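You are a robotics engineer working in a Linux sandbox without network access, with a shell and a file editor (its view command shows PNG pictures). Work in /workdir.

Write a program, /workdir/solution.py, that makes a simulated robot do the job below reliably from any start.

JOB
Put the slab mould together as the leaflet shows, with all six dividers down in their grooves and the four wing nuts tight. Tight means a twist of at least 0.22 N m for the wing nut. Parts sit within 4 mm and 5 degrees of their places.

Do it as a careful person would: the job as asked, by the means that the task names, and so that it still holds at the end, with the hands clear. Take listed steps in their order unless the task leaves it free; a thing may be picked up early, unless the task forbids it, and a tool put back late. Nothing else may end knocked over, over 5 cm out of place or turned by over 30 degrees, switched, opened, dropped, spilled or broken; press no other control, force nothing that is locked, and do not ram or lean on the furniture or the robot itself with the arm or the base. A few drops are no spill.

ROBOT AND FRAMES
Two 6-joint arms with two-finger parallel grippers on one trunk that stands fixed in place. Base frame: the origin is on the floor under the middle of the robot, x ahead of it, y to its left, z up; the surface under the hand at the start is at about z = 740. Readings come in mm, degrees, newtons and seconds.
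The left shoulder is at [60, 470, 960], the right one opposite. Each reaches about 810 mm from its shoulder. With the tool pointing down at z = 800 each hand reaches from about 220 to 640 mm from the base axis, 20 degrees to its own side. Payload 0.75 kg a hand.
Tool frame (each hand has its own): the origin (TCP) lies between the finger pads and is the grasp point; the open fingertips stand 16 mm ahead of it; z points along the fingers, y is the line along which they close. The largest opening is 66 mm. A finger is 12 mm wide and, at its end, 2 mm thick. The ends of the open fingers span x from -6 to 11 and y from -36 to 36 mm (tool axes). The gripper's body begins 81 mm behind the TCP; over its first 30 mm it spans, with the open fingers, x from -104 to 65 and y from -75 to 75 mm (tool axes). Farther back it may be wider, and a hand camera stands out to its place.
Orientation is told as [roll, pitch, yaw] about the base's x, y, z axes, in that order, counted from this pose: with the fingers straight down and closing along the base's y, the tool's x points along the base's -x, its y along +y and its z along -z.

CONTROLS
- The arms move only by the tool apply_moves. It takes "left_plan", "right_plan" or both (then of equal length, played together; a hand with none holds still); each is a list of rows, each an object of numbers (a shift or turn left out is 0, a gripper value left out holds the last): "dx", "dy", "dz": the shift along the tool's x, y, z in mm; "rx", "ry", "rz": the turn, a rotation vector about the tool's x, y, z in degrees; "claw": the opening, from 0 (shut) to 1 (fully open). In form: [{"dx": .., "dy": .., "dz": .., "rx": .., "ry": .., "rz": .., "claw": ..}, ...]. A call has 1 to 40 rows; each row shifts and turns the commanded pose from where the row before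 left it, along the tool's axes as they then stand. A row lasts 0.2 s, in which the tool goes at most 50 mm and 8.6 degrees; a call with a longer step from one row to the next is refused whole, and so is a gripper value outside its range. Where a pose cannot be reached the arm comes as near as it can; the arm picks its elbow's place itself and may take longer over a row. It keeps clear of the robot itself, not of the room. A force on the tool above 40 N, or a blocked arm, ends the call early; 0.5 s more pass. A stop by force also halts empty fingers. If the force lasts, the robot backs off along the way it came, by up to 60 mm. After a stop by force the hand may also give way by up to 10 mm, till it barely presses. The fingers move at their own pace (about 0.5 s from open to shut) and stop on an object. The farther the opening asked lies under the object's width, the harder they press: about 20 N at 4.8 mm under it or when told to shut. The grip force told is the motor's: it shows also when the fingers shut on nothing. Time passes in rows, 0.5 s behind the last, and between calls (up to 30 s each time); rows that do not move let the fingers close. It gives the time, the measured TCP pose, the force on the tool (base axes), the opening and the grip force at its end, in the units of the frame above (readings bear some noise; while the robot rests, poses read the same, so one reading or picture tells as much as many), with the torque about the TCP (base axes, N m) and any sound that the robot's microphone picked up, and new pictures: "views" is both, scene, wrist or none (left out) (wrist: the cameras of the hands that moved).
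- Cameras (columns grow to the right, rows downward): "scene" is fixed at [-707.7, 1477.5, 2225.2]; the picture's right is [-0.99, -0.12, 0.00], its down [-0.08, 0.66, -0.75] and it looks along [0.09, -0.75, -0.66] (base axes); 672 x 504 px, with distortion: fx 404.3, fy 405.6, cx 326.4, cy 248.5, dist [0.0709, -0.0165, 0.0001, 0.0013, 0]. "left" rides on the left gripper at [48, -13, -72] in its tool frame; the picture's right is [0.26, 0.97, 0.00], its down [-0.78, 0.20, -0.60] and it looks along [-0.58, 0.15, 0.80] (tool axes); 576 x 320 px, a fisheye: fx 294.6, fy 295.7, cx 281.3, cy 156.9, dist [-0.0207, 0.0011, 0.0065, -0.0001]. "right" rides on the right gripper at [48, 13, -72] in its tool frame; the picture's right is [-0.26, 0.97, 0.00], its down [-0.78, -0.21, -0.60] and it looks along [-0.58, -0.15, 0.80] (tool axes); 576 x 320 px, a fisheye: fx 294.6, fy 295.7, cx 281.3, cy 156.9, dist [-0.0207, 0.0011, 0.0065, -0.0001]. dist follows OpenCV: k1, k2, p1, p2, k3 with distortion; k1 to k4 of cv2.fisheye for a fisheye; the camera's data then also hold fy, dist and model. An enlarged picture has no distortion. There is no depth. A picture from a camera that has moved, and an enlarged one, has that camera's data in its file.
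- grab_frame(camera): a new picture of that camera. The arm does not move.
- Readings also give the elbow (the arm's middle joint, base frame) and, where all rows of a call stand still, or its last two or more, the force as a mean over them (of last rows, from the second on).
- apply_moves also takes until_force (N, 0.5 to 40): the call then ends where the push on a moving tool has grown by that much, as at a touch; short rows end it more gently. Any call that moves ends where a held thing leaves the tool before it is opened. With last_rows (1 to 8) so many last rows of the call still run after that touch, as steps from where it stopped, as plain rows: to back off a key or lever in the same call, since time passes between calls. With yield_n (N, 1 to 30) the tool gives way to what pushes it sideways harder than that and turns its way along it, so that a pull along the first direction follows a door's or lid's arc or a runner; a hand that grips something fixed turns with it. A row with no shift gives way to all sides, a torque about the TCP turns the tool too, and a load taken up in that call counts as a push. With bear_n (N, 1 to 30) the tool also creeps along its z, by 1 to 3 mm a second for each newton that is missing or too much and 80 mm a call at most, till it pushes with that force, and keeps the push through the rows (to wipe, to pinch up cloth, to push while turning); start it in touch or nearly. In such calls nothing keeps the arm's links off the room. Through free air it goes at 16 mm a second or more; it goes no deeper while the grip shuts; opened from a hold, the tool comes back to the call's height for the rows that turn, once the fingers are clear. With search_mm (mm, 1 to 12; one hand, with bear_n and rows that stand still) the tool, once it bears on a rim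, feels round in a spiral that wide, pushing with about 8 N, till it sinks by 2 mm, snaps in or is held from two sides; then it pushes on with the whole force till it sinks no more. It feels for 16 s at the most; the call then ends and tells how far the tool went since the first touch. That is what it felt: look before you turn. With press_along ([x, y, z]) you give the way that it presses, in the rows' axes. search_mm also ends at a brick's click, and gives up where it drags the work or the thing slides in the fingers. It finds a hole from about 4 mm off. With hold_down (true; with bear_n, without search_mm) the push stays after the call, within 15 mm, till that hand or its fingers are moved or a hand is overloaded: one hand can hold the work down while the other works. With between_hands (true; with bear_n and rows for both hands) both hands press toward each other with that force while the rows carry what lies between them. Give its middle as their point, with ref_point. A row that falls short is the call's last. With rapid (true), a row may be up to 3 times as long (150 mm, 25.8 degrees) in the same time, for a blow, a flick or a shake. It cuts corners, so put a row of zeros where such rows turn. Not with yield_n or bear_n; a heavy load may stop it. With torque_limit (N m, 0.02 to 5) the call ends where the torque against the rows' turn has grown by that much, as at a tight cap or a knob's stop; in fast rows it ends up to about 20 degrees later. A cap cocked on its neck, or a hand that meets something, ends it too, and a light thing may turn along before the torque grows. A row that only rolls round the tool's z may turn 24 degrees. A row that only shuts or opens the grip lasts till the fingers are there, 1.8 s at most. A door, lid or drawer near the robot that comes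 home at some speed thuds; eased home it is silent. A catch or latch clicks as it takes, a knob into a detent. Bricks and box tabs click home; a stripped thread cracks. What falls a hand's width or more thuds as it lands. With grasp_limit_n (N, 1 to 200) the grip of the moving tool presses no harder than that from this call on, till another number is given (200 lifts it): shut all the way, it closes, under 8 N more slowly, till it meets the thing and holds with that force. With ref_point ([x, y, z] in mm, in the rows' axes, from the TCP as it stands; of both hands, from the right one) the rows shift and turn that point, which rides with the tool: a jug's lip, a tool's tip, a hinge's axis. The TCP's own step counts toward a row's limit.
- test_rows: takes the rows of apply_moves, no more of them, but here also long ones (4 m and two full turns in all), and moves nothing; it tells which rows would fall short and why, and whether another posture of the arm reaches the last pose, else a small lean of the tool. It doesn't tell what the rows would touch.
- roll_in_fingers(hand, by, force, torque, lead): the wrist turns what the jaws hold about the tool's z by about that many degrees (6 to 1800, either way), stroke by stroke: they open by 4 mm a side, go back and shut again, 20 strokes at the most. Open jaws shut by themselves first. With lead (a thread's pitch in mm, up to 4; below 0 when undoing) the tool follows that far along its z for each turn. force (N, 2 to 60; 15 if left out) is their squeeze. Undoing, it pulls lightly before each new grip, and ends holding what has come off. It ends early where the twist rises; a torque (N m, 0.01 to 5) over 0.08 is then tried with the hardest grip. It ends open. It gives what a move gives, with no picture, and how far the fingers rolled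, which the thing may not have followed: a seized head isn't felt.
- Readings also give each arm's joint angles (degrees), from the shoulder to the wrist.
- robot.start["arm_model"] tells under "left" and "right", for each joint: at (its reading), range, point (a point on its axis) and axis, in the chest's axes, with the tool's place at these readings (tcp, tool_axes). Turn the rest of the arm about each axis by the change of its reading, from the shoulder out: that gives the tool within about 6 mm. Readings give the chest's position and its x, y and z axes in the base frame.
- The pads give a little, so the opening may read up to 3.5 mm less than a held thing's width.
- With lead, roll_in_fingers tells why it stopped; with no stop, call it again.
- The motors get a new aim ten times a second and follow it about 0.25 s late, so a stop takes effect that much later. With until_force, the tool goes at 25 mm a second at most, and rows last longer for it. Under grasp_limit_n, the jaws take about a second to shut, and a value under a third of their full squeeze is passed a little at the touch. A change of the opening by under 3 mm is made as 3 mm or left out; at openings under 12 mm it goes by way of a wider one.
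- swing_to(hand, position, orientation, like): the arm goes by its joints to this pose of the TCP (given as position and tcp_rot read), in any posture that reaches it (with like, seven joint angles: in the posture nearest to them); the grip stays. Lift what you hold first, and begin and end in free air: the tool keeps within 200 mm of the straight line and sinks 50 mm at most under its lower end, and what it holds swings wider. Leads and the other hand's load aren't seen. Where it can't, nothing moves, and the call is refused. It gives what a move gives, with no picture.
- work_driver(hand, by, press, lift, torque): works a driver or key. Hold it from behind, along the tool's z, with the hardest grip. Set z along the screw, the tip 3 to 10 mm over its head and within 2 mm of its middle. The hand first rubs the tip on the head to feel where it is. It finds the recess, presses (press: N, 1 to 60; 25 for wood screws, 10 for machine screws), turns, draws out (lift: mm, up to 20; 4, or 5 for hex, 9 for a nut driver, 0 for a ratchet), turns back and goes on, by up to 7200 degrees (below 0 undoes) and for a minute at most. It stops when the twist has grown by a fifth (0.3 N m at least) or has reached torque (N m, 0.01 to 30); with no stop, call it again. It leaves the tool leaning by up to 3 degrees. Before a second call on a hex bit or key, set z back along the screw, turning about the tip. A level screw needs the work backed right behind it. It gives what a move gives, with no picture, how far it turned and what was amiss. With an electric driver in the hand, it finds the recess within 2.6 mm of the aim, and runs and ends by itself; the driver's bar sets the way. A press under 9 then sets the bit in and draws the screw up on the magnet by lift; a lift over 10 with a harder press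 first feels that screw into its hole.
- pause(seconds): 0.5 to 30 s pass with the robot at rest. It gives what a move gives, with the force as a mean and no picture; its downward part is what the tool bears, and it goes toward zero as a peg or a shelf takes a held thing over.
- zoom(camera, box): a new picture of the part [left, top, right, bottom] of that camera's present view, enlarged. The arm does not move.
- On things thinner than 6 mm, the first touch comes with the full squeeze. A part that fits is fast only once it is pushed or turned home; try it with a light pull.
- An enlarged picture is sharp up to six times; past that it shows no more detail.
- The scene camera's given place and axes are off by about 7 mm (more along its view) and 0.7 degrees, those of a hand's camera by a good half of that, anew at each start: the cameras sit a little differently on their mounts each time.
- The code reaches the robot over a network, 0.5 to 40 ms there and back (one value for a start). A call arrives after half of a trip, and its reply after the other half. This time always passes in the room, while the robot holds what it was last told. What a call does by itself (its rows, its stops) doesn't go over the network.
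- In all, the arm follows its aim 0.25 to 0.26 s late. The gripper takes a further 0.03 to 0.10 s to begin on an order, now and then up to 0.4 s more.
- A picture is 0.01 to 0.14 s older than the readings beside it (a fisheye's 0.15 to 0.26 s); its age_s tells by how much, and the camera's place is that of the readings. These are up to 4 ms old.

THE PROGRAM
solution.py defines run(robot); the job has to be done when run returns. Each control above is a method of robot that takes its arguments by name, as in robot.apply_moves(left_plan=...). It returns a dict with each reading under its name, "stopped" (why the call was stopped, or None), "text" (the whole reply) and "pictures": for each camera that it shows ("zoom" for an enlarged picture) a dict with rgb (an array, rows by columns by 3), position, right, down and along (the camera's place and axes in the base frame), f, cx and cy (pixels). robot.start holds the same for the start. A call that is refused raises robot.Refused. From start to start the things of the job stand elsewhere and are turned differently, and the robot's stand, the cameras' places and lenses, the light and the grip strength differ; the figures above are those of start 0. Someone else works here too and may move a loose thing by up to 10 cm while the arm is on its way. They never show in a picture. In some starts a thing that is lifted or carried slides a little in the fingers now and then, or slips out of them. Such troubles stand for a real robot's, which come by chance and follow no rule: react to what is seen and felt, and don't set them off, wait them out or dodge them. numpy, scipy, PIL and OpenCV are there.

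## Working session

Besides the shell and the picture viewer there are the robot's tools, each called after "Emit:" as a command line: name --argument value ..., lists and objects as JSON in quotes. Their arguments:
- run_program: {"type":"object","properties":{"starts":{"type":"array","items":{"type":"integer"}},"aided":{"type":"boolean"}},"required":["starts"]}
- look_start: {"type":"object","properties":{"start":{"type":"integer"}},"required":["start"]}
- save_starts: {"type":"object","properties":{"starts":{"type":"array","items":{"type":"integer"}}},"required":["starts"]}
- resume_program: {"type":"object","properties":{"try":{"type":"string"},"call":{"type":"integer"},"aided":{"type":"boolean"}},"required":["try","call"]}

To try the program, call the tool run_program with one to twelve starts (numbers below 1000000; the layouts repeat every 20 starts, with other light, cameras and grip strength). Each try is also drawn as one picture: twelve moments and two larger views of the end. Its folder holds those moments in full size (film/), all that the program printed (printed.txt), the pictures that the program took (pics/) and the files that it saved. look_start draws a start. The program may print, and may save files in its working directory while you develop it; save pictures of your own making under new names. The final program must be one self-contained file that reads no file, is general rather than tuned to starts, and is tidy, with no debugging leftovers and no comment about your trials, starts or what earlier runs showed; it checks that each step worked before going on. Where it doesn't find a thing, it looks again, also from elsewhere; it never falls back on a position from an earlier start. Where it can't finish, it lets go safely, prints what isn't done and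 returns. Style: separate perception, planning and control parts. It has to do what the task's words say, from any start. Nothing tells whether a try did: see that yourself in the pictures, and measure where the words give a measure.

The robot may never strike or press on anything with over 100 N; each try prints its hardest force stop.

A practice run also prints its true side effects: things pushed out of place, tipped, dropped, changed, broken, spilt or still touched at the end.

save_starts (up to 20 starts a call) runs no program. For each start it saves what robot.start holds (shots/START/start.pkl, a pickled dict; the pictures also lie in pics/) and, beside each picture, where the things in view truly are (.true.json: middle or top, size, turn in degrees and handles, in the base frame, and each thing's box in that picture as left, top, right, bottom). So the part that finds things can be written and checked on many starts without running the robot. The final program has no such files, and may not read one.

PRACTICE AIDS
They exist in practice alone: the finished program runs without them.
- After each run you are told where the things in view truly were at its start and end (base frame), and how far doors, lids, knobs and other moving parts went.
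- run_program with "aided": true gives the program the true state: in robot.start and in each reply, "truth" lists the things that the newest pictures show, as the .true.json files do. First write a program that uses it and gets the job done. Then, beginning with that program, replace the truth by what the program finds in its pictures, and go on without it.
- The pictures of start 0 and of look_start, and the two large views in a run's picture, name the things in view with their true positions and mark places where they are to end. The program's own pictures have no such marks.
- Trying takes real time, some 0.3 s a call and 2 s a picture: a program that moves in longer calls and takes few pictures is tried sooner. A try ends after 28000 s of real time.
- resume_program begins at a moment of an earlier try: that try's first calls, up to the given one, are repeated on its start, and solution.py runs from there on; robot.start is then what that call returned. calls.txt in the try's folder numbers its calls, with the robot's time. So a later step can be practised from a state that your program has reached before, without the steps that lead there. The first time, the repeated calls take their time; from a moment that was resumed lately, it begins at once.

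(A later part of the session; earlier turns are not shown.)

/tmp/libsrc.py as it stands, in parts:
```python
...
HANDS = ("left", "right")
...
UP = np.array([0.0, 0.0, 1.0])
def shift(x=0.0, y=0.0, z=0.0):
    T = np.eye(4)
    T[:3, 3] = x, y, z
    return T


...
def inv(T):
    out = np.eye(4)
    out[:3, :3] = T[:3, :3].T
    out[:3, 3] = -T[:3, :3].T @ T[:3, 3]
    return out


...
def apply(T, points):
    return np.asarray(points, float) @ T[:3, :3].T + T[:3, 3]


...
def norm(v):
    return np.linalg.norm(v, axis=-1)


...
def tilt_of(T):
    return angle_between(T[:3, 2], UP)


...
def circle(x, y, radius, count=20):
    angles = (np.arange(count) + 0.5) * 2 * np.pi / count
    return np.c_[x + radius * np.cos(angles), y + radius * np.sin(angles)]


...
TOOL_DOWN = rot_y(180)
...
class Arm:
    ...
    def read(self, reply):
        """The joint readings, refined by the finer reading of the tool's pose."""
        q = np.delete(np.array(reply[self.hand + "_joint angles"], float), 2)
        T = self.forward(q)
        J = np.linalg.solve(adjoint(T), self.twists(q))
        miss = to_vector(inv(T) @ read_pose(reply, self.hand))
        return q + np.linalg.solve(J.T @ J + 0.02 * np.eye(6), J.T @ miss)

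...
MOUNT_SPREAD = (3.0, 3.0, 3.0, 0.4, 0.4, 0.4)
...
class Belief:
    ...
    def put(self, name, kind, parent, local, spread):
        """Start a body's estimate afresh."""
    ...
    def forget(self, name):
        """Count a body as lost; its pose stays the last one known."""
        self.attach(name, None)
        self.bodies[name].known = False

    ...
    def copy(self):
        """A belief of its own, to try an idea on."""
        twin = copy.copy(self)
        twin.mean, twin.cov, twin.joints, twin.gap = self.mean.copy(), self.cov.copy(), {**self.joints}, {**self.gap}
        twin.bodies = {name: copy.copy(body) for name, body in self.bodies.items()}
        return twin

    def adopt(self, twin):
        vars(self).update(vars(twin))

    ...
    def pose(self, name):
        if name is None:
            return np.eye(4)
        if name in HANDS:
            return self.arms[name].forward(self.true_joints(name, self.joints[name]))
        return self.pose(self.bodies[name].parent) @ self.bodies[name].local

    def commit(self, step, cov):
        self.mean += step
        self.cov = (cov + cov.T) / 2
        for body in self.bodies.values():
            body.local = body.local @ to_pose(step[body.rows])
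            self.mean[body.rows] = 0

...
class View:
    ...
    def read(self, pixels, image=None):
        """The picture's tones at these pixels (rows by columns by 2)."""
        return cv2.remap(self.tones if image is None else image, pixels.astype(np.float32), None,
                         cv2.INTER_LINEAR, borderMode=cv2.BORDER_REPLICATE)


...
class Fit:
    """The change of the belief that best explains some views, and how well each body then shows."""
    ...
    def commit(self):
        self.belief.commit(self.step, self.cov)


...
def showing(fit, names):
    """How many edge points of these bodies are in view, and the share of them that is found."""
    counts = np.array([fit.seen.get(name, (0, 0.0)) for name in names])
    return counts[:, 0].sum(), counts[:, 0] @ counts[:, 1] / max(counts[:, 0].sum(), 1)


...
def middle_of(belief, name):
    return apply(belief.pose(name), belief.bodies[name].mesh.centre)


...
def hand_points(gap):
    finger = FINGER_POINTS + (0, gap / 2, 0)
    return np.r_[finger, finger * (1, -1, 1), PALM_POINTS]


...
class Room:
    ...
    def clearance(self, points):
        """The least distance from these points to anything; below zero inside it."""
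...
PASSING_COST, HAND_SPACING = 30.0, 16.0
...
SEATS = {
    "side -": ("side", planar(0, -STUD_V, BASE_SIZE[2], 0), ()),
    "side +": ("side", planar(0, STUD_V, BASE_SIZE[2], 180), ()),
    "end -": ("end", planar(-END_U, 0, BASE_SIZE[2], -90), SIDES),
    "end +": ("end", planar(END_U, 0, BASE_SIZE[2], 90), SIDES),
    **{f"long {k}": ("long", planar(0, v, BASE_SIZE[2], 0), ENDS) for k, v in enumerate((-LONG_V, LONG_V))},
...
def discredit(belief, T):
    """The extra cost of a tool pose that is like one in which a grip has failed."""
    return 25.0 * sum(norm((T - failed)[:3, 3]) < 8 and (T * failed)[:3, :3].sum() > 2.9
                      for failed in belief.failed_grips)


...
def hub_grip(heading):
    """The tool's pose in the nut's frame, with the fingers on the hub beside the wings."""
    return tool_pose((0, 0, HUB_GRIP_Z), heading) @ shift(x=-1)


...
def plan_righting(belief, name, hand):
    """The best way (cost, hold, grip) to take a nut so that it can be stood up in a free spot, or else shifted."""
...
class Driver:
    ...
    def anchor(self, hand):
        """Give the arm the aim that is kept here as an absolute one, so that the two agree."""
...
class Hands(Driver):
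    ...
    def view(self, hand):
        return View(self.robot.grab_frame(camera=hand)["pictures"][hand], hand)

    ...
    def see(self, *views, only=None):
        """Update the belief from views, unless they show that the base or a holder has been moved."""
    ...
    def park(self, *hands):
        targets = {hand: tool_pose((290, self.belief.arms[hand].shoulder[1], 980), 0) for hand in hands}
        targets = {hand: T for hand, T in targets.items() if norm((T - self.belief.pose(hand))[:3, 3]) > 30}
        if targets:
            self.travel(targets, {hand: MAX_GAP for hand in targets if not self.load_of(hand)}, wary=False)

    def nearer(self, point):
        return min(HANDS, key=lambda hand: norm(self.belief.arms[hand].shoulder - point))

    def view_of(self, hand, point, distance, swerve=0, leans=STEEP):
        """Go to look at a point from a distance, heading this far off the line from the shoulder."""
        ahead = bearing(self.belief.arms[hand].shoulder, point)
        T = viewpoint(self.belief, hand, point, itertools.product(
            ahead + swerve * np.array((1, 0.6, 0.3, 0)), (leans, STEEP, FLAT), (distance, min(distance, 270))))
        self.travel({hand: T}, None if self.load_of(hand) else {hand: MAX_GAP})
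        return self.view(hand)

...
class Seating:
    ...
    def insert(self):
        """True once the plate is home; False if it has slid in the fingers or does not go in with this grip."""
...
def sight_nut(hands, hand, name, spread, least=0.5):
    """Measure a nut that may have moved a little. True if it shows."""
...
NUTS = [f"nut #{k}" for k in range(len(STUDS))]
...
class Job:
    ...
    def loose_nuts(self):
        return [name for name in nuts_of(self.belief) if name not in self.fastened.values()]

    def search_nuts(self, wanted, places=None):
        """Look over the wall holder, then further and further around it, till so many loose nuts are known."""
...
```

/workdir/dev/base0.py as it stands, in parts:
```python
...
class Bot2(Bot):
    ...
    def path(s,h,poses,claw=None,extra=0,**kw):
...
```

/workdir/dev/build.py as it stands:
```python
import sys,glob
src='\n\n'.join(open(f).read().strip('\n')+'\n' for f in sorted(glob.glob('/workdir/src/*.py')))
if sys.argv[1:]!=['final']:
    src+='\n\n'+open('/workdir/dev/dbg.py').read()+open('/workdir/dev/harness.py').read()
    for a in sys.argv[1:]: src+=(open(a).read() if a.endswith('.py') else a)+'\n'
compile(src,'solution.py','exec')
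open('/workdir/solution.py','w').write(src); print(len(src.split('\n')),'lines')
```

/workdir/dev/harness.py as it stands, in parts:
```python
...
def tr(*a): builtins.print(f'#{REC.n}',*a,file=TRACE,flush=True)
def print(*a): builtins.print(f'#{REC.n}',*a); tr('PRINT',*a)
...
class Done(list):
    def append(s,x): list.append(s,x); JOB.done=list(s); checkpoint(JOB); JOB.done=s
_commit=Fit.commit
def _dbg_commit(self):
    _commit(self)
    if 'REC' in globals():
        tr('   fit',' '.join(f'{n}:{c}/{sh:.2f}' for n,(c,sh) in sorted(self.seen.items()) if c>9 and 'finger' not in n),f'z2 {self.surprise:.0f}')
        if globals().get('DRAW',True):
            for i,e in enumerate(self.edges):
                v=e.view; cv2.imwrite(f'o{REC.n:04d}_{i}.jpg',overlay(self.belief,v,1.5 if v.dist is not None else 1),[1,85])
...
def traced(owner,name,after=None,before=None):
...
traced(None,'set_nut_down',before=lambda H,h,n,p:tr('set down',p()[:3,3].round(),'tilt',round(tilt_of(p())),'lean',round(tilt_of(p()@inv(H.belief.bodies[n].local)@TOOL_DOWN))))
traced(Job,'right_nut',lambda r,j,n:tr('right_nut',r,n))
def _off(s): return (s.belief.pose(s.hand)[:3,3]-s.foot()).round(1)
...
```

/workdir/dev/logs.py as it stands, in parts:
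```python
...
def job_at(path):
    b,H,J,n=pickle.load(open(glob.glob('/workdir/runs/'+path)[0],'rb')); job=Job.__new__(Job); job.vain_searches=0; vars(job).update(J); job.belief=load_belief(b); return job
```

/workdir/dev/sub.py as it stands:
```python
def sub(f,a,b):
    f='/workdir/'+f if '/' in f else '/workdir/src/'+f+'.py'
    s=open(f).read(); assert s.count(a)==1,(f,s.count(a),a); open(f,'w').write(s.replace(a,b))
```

View /tmp/m1.jpg

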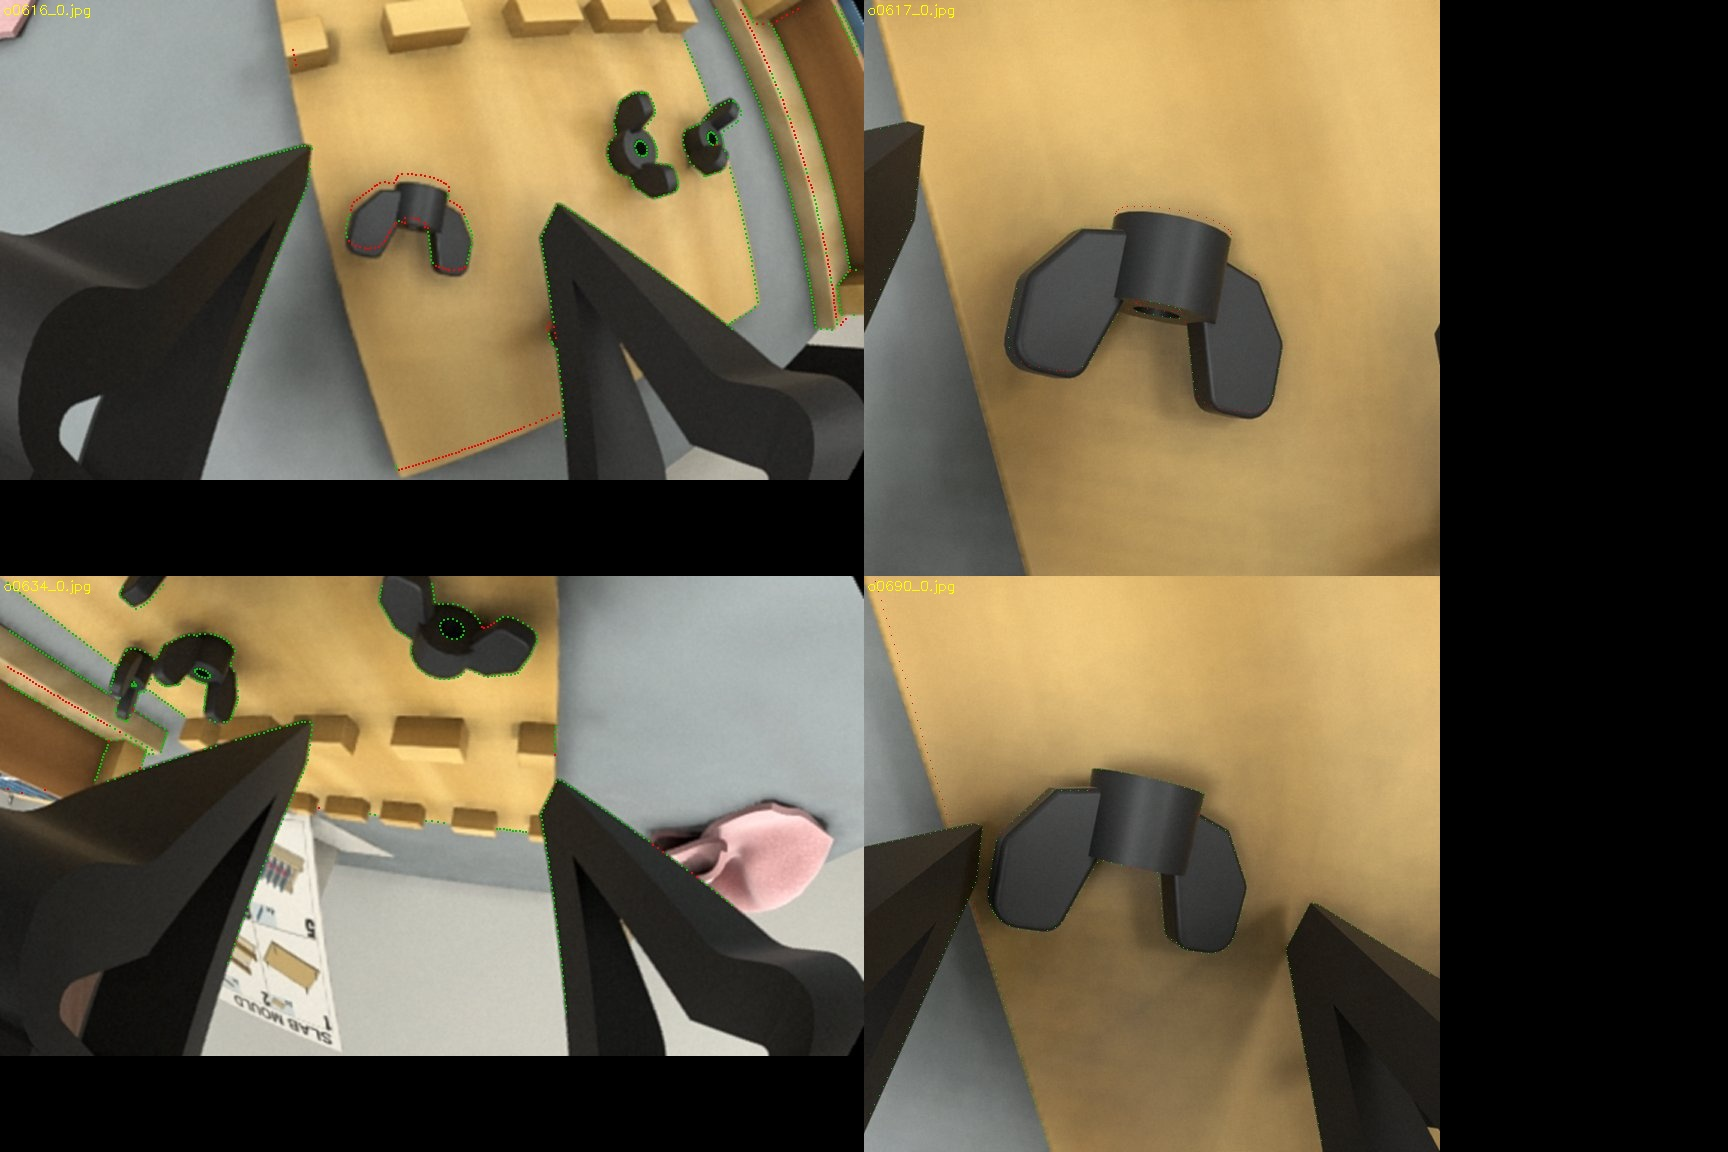

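```bash
cd /workdir; cp -r src src_bak6; cat dev/sub.py; sed -n 1,128p src/f_find.py; grep -n "def circle" -A4 src/b_shapes.py src/a_common.py
```

```text
def sub(f,a,b):
    f='/workdir/'+f if '/' in f else '/workdir/src/'+f+'.py'
    s=open(f).read(); assert s.count(a)==1,(f,s.count(a),a); open(f,'w').write(s.replace(a,b))
# ----------------------------------------------------------------------------
# Perception: finding things whose place is not known
# ----------------------------------------------------------------------------

WORK_LOW, WORK_HIGH = np.array([120.0, -700.0]), np.array([900.0, 900.0])


def ramp(value, zero, one):
    return np.clip((value - zero) / (one - zero), 0, 1)


def work_grid(height, pitch):
    """Points at one height all over the table. Rows run along x."""
    x, y = np.meshgrid(*(np.arange(a, b, pitch) for a, b in zip(WORK_LOW, WORK_HIGH)), indexing="ij")
    return np.stack([x, y, np.full_like(x, height)], -1)


def finger_mask(belief, view):
    """True where the camera's own fingers fill the picture."""
    hand, mask = view.camera.split()[0], np.zeros(view.rgb.shape[:2], np.uint8)
    back = inv(belief.bodies[view.camera].local)
    for sign in (-1, 1):
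        points = np.r_[FINGER_POINTS, [(x, y, -70) for x in (-30, 0, 30) for y in (5, 45)]]
        pixels = view.project(apply(back, (points + (0, belief.gap[hand] / 2, 0)) * (1, sign, 1)))
        cv2.fillConvexPoly(mask, cv2.convexHull(np.clip(pixels, -9999, 9999).astype(np.int32)), 1)
    return cv2.dilate(mask, np.ones((9, 9), np.uint8)) > 0


class Plan:
    """A view redrawn on a grid as seen from straight above, its tones counted from the table's."""

    def __init__(self, belief, view, height, pitch):
        self.pitch, self.points = pitch, work_grid(height, pitch)
        x, y = self.points[..., 0], self.points[..., 1]
        local = apply(inv(belief.pose(view.camera)), self.points)
        pixels = view.project(local)
        hidden = view.read(pixels, finger_mask(belief, view).astype(np.float32)) > 0.1
        self.valid = view.inside(pixels) & (local[..., 2] > 0.45 * norm(local)) & ~hidden
        self.tones = view.read(pixels, cv2.GaussianBlur(view.tones, (0, 0), max(pitch / 4, 0.6)))
        self.tones -= self.table_tone(self.tones[self.valid & (x > 330) & (x < 720) & (np.abs(y - 130) < 560)])

    @staticmethod
    def table_tone(samples):
        """The commonest tone that is about grey."""
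        samples = samples[(np.abs(samples[:, 2] - 0.05) < 0.25) & (np.abs(samples[:, 1] + 0.05) < 0.2)][::7]
        if len(samples) < 20:
            return TABLE_TONE
        trials = samples[::len(samples) // 100 + 1]
        near = norm((samples - trials[:, None]) / (0.25, 0.06, 0.06)) < 1
        return np.median(samples[near[near.sum(1).argmax()]], 0)

    def wood(self):
        return ramp(self.tones[..., 2], -0.08, -0.2)

    def blue(self):
        return ramp(self.tones[..., 2], 0.07, 0.18)


def board_candidates(plan, kind, count):
    """The likeliest poses, up to a half turn, of the base or a holder: wood inside an outline and none around."""
    half = MESHES[kind].high[:2]
    wood = plan.wood()
    inner = ndimage.grey_closing(np.maximum(wood, plan.blue()), 5)
    inner, outer = (np.float32(np.where(plan.valid, image, unseen)) for image, unseen in ((inner, 0.55), (wood, 0.4)))
    span = np.arange(-42, 43) * plan.pitch
    grid = np.stack(np.meshgrid(span, span, indexing="ij"), -1)
    yaws, scores = np.arange(0, 180, 4), []
    for yaw in yaws:
        beyond = (np.abs(grid @ rot_z(yaw)[:2, :2]) - half).max(-1)
        masks = [np.float32(mask / mask.sum()) for mask in (beyond < 0, (beyond < 0) & (beyond > -22),
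                                                            (beyond > 3) & (beyond < 22))]
        scores.append(cv2.filter2D(inner, -1, masks[0] + masks[1]) - cv2.filter2D(outer, -1, 1.4 * masks[2]))
    best, turn = np.max(scores, 0), np.argmax(scores, 0)
    peaks = np.argwhere((best == ndimage.maximum_filter(best, 13)) & (best > 0.7))
    peaks = sorted(map(tuple, peaks), key=lambda peak: -best[peak])[:count]
    return [planar(*plan.points[peak][:2], TABLE_Z, yaws[turn[peak]]) for peak in peaks]


def family(belief, name):
    """A body and all that rides with it."""
    return [name] + [member for child in belief.children(name) for member in family(belief, child)]


def showing(fit, names):
    """How many edge points of these bodies are in view, and the share of them that is found."""
    counts = np.array([fit.seen.get(name, (0, 0.0)) for name in names])
    return counts[:, 0].sum(), counts[:, 0] @ counts[:, 1] / max(counts[:, 0].sum(), 1)


def amiss(fit, board):
    """Whether much of a board should be in view and little of it is. Each false alarm raises the bar."""
    count, share = showing(fit, family(fit.belief, board))
    return count > 60 * 2 ** fit.belief.false_alarms.count(board) and share < 0.3


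def find_board(belief, view, kind):
    """Search a view for the base or a holder with its contents: the best fit, on a copy of the belief, or None."""
    plan, trials = Plan(belief, view, TABLE_Z + 16, 5.0), []
    others = [belief.pose(name) for name in SLOTS if name != kind and name in belief.visible()]
    for T in board_candidates(plan, kind, 3 + len(others)):
        if any(norm((T - other)[:2, 3]) < 190 for other in others):
            continue
        turns = range(0, 360, 90 if kind == "divider holder" else 180)
        if kind == "base":
            turns = [180 * round(wrap(yaw_of(belief.pose(kind)) - yaw_of(T)) / 180) if kind in belief.bodies else 0]
        for turn in turns:
            twin = belief.copy()
            twin.put_as_seen(kind, kind, T @ rot_z(turn), view.camera, (9, 9, 0, 0, 0, 3))
            for index, (part, x, y) in enumerate(SLOTS[kind]):
                name = f"{part} #{index}"
                if name not in belief.bodies or belief.bodies[name].parent == kind:
                    twin.put(name, part, kind, shift(x, y, HOLDER_FLOOR), (0.8, 0.5, 0, 0.6, 0, 0.25))
            fit = Fit(twin, [view], family(twin, kind), tries=150)
            count, share = showing(fit, family(twin, kind))
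            if count > 50 and share > 0.55:
                trials.append((share - 0.002 * fit.surprise, fit))
    return max(trials, key=lambda trial: trial[0], default=(0, None))[1]


def table_front(belief, view):
    """The x of the table's near edge: the first step in tone on the way from the base towards the robot."""
    plan = Plan(belief, view, TABLE_Z, 3.0)
    bare = plan.valid & ~ndimage.binary_dilation(plan.tones[..., 2] < -0.3, iterations=4)
    bare &= np.abs(plan.points[..., 1] - 150) < 400
    bare, xs = bare[3:] & bare[:-3], plan.points[1:-2, 0, 0] + 1.5
    step = ndimage.maximum_filter1d(norm((plan.tones[3:] - plan.tones[:-3]) / (0.2, 0.06, 0.06)), 3, axis=0)
    edge = ((bare & (step > 1)).sum(1) > 0.55 * bare.sum(1) + 10) & (xs < belief.pose("base")[0, 3] - 130)
    return max(xs[edge].max(initial=0) - 6, ROBOT_FRONT + 9)
src/b_shapes.py:128:def circle(x, y, radius, count=20):
src/b_shapes.py-129-    angles = (np.arange(count) + 0.5) * 2 * np.pi / count
src/b_shapes.py-130-    return np.c_[x + radius * np.cos(angles), y + radius * np.sin(angles)]
src/b_shapes.py-131-
src/b_shapes.py-132-
```

```bash
cd /workdir; cat > /tmp/e1.py <<'E'
import sys; sys.path.insert(0,'/workdir/dev')
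from sub import sub
sub('d_belief','MOUNT_SPREAD = (3.0, 3.0, 3.0, 0.4, 0.4, 0.4)','MOUNT_SPREAD = (3.0, 3.0, 4.0, 0.4, 0.4, 0.4)')
sub('f_find','''def find_board(belief, view, kind):''','''def find_mount(belief, hand, views):
    """How a camera sits on its hand: the fit, on a copy of the belief, that best meets the fingers' outlines."""
    camera, fingers, fits = hand + " camera", [hand + " finger+", hand + " finger-"], []
    for offset in ((0, 0, 0), *itertools.product((-3, 3), (-3, 3), (-7, 7))):
        twin = belief.copy()
        twin.put(camera, "camera", hand, belief.bodies[camera].local @ shift(*offset), MOUNT_SPREAD)
        fits.append(Fit(twin, views, fingers))
    return max(fits, key=lambda fit: sum(showing(fit, [finger])[1] for finger in fingers))


def find_board(belief, view, kind):''')
sub('e_vision','''    def commit(self):
        self.belief.commit(self.step, self.cov)
''','''    def commit(self, belief=None):
        """Make the change. belief: the one that is to follow, if the fit was made on a copy of it."""
        self.belief.commit(self.step, self.cov)
        if belief is not None:
            belief.adopt(self.belief)
''')
sub('n_hands','''        for hand, view in self.lens.items():
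            Fit(belief, [view], [hand + " finger+", hand + " finger-"]).commit()
            self.anchor(hand)
''','''        for hand in HANDS:
            self.anchor(hand)
''')
sub('z_job','''    def search(self, kind):''','''    def calibrate(self):
        """Measure the cameras' mounts on the fingers, seen against two backgrounds."""
        self.hands.park(*HANDS)
        for hand in HANDS:
            find_mount(self.belief, hand, [self.hands.lens[hand], self.hands.view(hand)]).commit(self.belief)

    def search(self, kind):''')
sub('z_job','''        belief, hands, fronts = self.belief, self.hands, []
        hands.park(*HANDS)
''','''        belief, hands, fronts = self.belief, self.hands, []
        hands.park(*HANDS)
''')
sub('z_job','''        return ([("survey", self.survey, ()), ("gathering the nuts", self.gather_nuts, ()),
                 ("placing the base", self.place_base, ())]''','''        return ([("calibration", self.calibrate, ()), ("survey", self.survey, ()),
                 ("gathering the nuts", self.gather_nuts, ()), ("placing the base", self.place_base, ())]''')
sub('z_job','''elif label == "survey" or label in SEATS or not''','''elif label in ("calibration", "survey", *SEATS) or not''')
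sub('z_job','ATTEMPTS = 6','ATTEMPTS = 8')
sub('z_job','self.vain_searches = 0','self.vain_searches = self.failures_checked = 0')
sub('z_job','''        for point, swerve in itertools.product(points[:places if self.vain_searches < 2 else 3], (0, 60)):''',
'''        if self.vain_searches >= 2 + len(self.fastened):
            places = 3
        for point, swerve in itertools.product(points[:places], (0, 60)):''')
sub('z_job','''    def fallen_nuts(self):''','''    def count_nuts(self):
        """Know where all loose nuts are. After a grip has failed, check each: one may have been moved into its way."""
        belief, hands = self.belief, self.hands
        if self.failures_checked < len(belief.failed_grips):
            self.failures_checked = len(belief.failed_grips)
            for name in self.loose_nuts():
                if not nut_is_there(hands, name):
                    belief.forget(name)
        self.search_nuts(len(NUTS) - len(self.fastened))

    def fallen_nuts(self):''')
sub('z_job','''        """The ways (cost, hand, grip) in which the hands can take a nut by its hub."""
        holds = [(cost, hand, grip) for hand in HANDS if name not in self.fallen_nuts()
                 for cost, grip''','''        """The ways (cost, hand, grip) in which the hands can take a nut by its hub, unless that keeps failing."""
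        T = self.belief.pose(name)
        if name in self.fallen_nuts() or sum(failures_at(self.belief, T @ hub_grip(turn)) for turn in (0, 180)) > 2:
            return []
        holds = [(cost, hand, grip) for hand in HANDS
                 for cost, grip''')
sub('z_job','''        self.search_nuts(len(NUTS))
        for _ in range(4):''','''        self.count_nuts()
        for _ in range(4):''')
sub('z_job','''            self.search_nuts(1)
''','''            self.count_nuts()
''')
sub('l_grips','''def discredit(belief, T):
    """The extra cost of a tool pose that is like one in which a grip has failed."""
    return 25.0 * sum(norm((T - failed)[:3, 3]) < 8 and (T * failed)[:3, :3].sum() > 2.9
                      for failed in belief.failed_grips)
''','''def failures_at(belief, T):
    """How often a grip has failed in about this pose of the tool."""
    return sum(norm((T - failed)[:3, 3]) < 8 and (T * failed)[:3, :3].sum() > 2.9 for failed in belief.failed_grips)
''')
sub('l_grips','''    return np.inf if clear < margins[1] else 0.7 * max(22 - spare, 0) + 2 * max(6 - clear, 0) + discredit(belief, T)
''','''    if clear < margins[1]:
        return np.inf
    return 0.7 * max(22 - spare, 0) + 2 * max(6 - clear, 0) + FAILURE_COST * failures_at(belief, T)
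''')
sub('l_grips','''    beside = room.clearance(points[z > -60] + 5 * UP)
    return (0.7 * max(22 - spare, 0) + 1.2 * max(16 - palm, 0) + 4 * max(4 - beside, 0) ** 2
            + discredit(belief, T))
''','''    beside = room.clearance(points[z > -60] + 5 * UP)
    astray = room.clearance(np.concatenate([points[z > 5] + (x, y, 0) for x, y in circle(0, 0, 4, 6)]))
    return (0.7 * max(22 - spare, 0) + 1.2 * max(16 - palm, 0) + 4 * max(4 - beside, 0) ** 2
            + 15 * max(-0.8 - astray, 0) + FAILURE_COST * failures_at(belief, T))
''')
sub('l_grips','PASSING_COST, HAND_SPACING = 30.0, 16.0','PASSING_COST, FAILURE_COST, HAND_SPACING = 30.0, 25.0, 16.0')
sub('r_nuts','''def inspect_nut(hands, name):''','''def nut_is_there(hands, name):
    """Go and see whether a nut still shows where it was."""
    point = middle_of(hands.belief, name)
    hand = hands.nearer(point)
    hands.see(hands.view_of(hand, point, 250))
    return sight_nut(hands, hand, name, (1, 1, 0.2, 0.5, 0.5, 3))


def inspect_nut(hands, name):''')
E
python3 /tmp/e1.py; grep -n "adopt" -B1 src/*.py
```

```text
src/d_belief.py-85-
src/d_belief.py:86:    def adopt(self, twin):
--
src/e_vision.py-224-        if belief is not None:
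src/e_vision.py:225:            belief.adopt(self.belief)
--
src/r_nuts.py-17-        fit.commit()
src/r_nuts.py:18:        belief.adopt(fit.belief)
--
src/r_nuts.py-200-        fit.commit()
src/r_nuts.py:201:        belief.adopt(fit.belief)
--
src/z_job.py-43-                    fit.commit()
src/z_job.py:44:                    belief.adopt(fit.belief)
--
src/z_job.py-100-                fit.commit()
src/z_job.py:101:                belief.adopt(fit.belief)
```

```bash
cd /workdir; python3 - <<'E'
import re,glob
for f in ('src/r_nuts.py','src/z_job.py'):
    s=open(f).read(); s,n=re.subn(r'fit\.commit\(\)\n\s+belief\.adopt\(fit\.belief\)','fit.commit(belief)',s); print(n); open(f,'w').write(s)
s=open('dev/harness.py').read()
s=s.replace('''def _dbg_commit(self):
    _commit(self)''','''def _dbg_commit(self,*a):
    _commit(self,*a)''').replace('job.vain_searches=0;','job.vain_searches=job.failures_checked=0;')
s=s.replace("traced(Job,'right_nut'","traced(None,'nut_is_there',lambda r,H,n:tr('there',r,n))\ntraced(Job,'calibrate',lambda r,j:tr('mounts',*[j.belief.bodies[h+' camera'].local[:3,3].round(1) for h in HANDS]))\ntraced(Job,'right_nut'")
open('dev/harness.py','w').write(s)
s=open('dev/logs.py').read().replace('job.vain_searches=0;','job.vain_searches=job.failures_checked=0;'); open('dev/logs.py','w').write(s)
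E
cat > /tmp/t1.py <<'E'
import sys; sys.path.insert(0,'/workdir/dev')
from logs import *
job=job_at('034_start212/ck625.pkl'); B=job.belief; B.failed_grips=[]
t=time.time()
c,hold,g=plan_righting(B,'nut #1','left'); T=B.pose('nut #1')@g
print(c,hold,tilt_of(T@TOOL_DOWN),time.time()-t); P=hand_points(54); P=apply(T,P[P[:,2]>16]); print(apply(inv(B.pose('wall holder')),P))
E
python3 /tmp/t1.py; python3 dev/build.py 'RESUME="034_start217/ck538.pkl"'; cat runs/034_start217/calls.txt | sed -n 536,541p
```

```text
2
2
11.912718282476924 tips 44.00000000008879 1.0474035739898682
[[-89.65  45.42   9.24]
 [-90.2   44.24   9.24]
 [-86.49  43.93  12.61]
 [-87.05  42.75  12.61]
 [-83.34  42.44  15.98]
 [-83.89  41.27  15.98]
 [-66.62  94.26   9.24]
 [-66.07  95.44   9.24]
 [-63.47  92.77  12.61]
 [-62.91  93.95  12.61]
 [-60.31  91.29  15.98]
 [-59.76  92.46  15.98]]
3367 lines
536 806.8 s apply_moves
537 808.9 s apply_moves
538 809.0 s zoom
539 816.0 s apply_moves
540 816.0 s grab_frame
541 816.2 s zoom
```

Emit:
resume_program --try "034_start217" --call 538

```text
start 217: the program ran to its end; ended at 1685 s after 545 calls; force stops 0; side effects: none; picture: runs/035_start217/film.png
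truly, at the start (base frame, mm): slab mould base middle [483.0, 61.0, 780.0], turned -96.0 degrees; mould side middle [451.0, 464.0, 775.0], turned 4.0 degrees; mould end middle [513.0, 372.0, 775.0], turned 4.0 degrees; long divider middle [455.0, -145.0, 775.0], turned 0.0 degrees; mould side middle [455.0, 414.0, 775.0], turned 4.0 degrees; mould end middle [516.0, 328.0, 775.0], turned 4.0 degrees; long divider middle [455.0, -185.0, 775.0], turned 0.0 degrees; short divider middle [455.0, -225.0, 775.0], turned 0.0 degrees; short divider middle [455.0, -265.0, 775.0], turned 0.0 degrees; short divider middle [455.0, -305.0, 775.0], turned 0.0 degrees; short divider middle [455.0, -345.0, 775.0], turned 0.0 degrees; wing nut middle [390.0, 365.0, 762.0], turned 4.0 degrees; wing nut middle [393.0, 319.0, 762.0], turned 4.0 degrees; wing nut middle [333.0, 362.0, 762.0], turned 4.0 degrees; wing nut middle [312.0, 303.0, 758.0], turned 51.0 degrees; divider holder middle [455.0, -245.0, 752.0], turned -90.0 degrees
truly, at the end (base frame, mm): slab mould base middle [368.0, 61.0, 780.0], turned -93.0 degrees; mould side middle [463.0, 55.0, 783.0], turned 87.0 degrees; mould end middle [376.0, 180.0, 783.0], turned 176.0 degrees; long divider middle [339.0, 63.0, 783.0], turned -94.0 degrees; mould side middle [272.0, 67.0, 783.0], turned -94.0 degrees; mould end middle [360.0, -58.0, 783.0], turned -4.0 degrees; long divider middle [397.0, 59.0, 783.0], turned -94.0 degrees; short divider middle [363.0, -7.0, 783.0], turned 176.0 degrees; short divider middle [367.0, 39.0, 783.0], turned -4.0 degrees; short divider middle [370.0, 84.0, 783.0], turned -4.0 degrees; short divider middle [373.0, 129.0, 783.0], turned -4.0 degrees; wing nut middle [471.0, 194.0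, 820.0], turned 88.0 degrees; wing nut middle [265.0, -72.0, 820.0], turned -174.0 degrees; wing nut middle [281.0, 205.0, 820.0], turned 58.0 degrees; wing nut middle [454.0, -84.0, 820.0], turned -7.0 degrees; wall holder middle [457.0, 395.0, 752.0], turned -86.0 degrees
#550 wing nut 1: the left hand met something on its way down
#1083 The mould is together and its nuts are tight.
s/035_start217 calls 1083 pics 158 real 1360 cpu 66 done 20
```

```bash
cd /workdir; grep -v "   fit" runs/035_start217/trace.txt | awk -F'[# ]' '$2>=538 && $2<=660' | cut -c1-200; grep -E "== take|right_nut|tighten|PRINT" runs/035_start217/trace.txt | cut -c1-120
```

```text
#541 mounts [ 48.6 -15.2 -76.7] [ 52.6  14.3 -76.8]
#541 CHECKPOINT  ['calibration'] t 814.8
#541 == take left nut #0 hub askew 0 lean 1
#544 sight True nut #0 [389.3 319.9 761.8] tilt 1 yaw 3 roll -1  in tool [-3.7 -4.9 44.9] gap 37.7
#549 stayed 7.2 [1.1, -0.5, 3.5]
#550 PRINT wing nut 1: the left hand met something on its way down
#550 CHECKPOINT trouble ['calibration'] t 826.3
#554 sight True nut #0 [389.4 319.9 761.9] tilt 1 yaw 3 roll -1  in tool [-74.8  21.9 136.9] gap 66.0
#554 there True nut #0
#557 sight False nut #1 [386.  367.  761.7] tilt 1 yaw 5 roll -1  in tool [-75.7  17.7 137.4] gap 66.0
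#557 there False nut #1
#560 sight True nut #2 [381.4 427.8 761.6] tilt 0 yaw 144 roll -0  in tool [-77.6  16.9 137.7] gap 66.0
#560 there True nut #2
#563 sight True nut #3 [329.4 364.  762.1] tilt 0 yaw 4 roll -0  in tool [-76.2  19.3 137.6] gap 66.0
#563 there True nut #3
#566 spot [286. 234. 758.] None
#569 spot [456. 236. 758.] None
#570 spot [358. 228. 758.] None
#573 spot [232. 282. 758.] None
#574 spot [380. 228. 758.] None
#575 spot [462. 234. 758.] None
#576 spot [432. 192. 758.] None
#579 spot [428. 128. 758.] None
#580 spot [386. 234. 758.] None
#581 spot [388. 136. 758.] None
#582 spot [288. 230. 758.] None
#583 spot [426. 200. 758.] None
#586 spot [398. 350. 758.] nut #1 [399.5 348.  758.5] tilt 90 yaw 61 roll 17 
#586 == take left nut #2 hub askew 0 lean 1
#589 sight True nut #2 [380.9 427.9 761. ] tilt 1 yaw 144 roll -0  in tool [-0.1  3.8 56. ] gap 37.7
#592 sight True nut #2 [380.7 427.4 761. ] tilt 0 yaw 145 roll -0  in tool [2.2 0.2 4.2] gap 37.7
#598 sight True nut #2 [379.5 426.  790.7] tilt 1 yaw 145 roll -0  in tool [0.7 0.2 6. ] gap 16.0
#598 set down [270.  -6. 808.] tilt 0 lean 1
#601 sight True nut #2 [266.3  -4.9 842.2] tilt 2 yaw -91 roll -0  in tool [0.8 0.2 5.9] gap 16.0
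#610 spot [270.  -5. 820.] nut #2 [269.2  -5.4 819.9] tilt 0 yaw 90 roll 0 
#610 == take right nut #2 hub askew 0 lean 0
#614 sight True nut #2 [268.5  -4.6 820.1] tilt 0 yaw 90 roll -0  in tool [-3.1 -1.8 41.6] gap 38.1
#619 sight True nut #2 [269.2  -4.4 820. ] tilt 0 yaw 90 roll -0  in tool [-0.3 -1.8  4.2] gap 38.1
#626 sight True nut #2 [267.7  -5.4 849.9] tilt 1 yaw 90 roll -0  in tool [-0.  -0.2  6.3] gap 16.0
#629 sight True nut #2 [463.2 -75.  854.1] tilt 2 yaw -161 roll -2  in tool [-0.1 -0.2  6.3] gap 16.0
#629 on stud [ 2.5  1.5 34.2] lag [0. 0. 0.]
#632 sight True nut #2 [460.6 -76.1 836.8] tilt 0 yaw -161 roll 0  in tool [-0.  -0.2  6.4] gap 16.0
#632 on stud [-0.2  0.3 16.9] lag [0. 0. 0.]
#639 sight True nut #2 [460.7 -76.2 825.8] tilt 2 yaw -162 roll -2  in tool [-0.1 -0.2  6.4] gap 16.0
#639 on stud [-0.  -0.1  5.9] lag [0.4 0.  2.1]
#644 sight h 5.9 turn -85 off [-0.7  2.5 24.2] nut #2 [461.  -75.9 825.8] tilt 0 yaw -20 roll -0 
#541 == take left nut #0 hub askew 0 lean 1
#550 PRINT wing nut 1: the left hand met something on its way down
#586 == take left nut #2 hub askew 0 lean 1
#610 == take right nut #2 hub askew 0 lean 0
#709 tighten True 0.56 -78 gap 15.3 [-1.4 -0.4 20.4]
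#713 == take left nut #3 hub askew 0 lean 0
#795 tighten True 0.58 -97 gap 15.3 [ 0.2  0.5 20.3]
#805 == take left nut #0 tips askew 24 lean 24
#825 right_nut True nut #0
#825 == take left nut #0 hub askew 0 lean 0
#848 == take right nut #0 hub askew 0 lean 0
#941 tighten True 0.55 -84 gap 15.3 [-1.2  0.8 22.1]
#951 == take left nut #1 tips askew 50 lean 40
#970 right_nut True nut #1
#970 == take left nut #1 hub askew 0 lean 0
#1069 tighten True 0.57 -86 gap 15.3 [ 0.7  0.8 21. ]
#1083 PRINT The mould is together and its nuts are tight.
```

```bash
cd /workdir; python3 dev/build.py final; python3 dev/lint.py; python3 -c "import os; os.chdir('/tmp'); import runpy; runpy.run_path('/workdir/solution.py'); print('import ok')"; grep -n "open(\|pickle\|truth\|print(\|TODO\|debug" solution.py; awk 'length>120' solution.py | wc -l; md5sum solution.py; cp solution.py /workdir/dev/final_036.py; df -h /workdir | tail -1
```

```text
3201 lines
unused ['run']
attrs never read []
undefined set()
import ok
3183:                print(f"{label}: {trouble}")
3196:        print("Not done: " + ", ".join(missing) if missing else "The mould is together and its nuts are tight.")
0
e3164dda7a8f8b826d694e37bcb568d0  solution.py
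/dev/vda        252G   23G   59G  29% /
```

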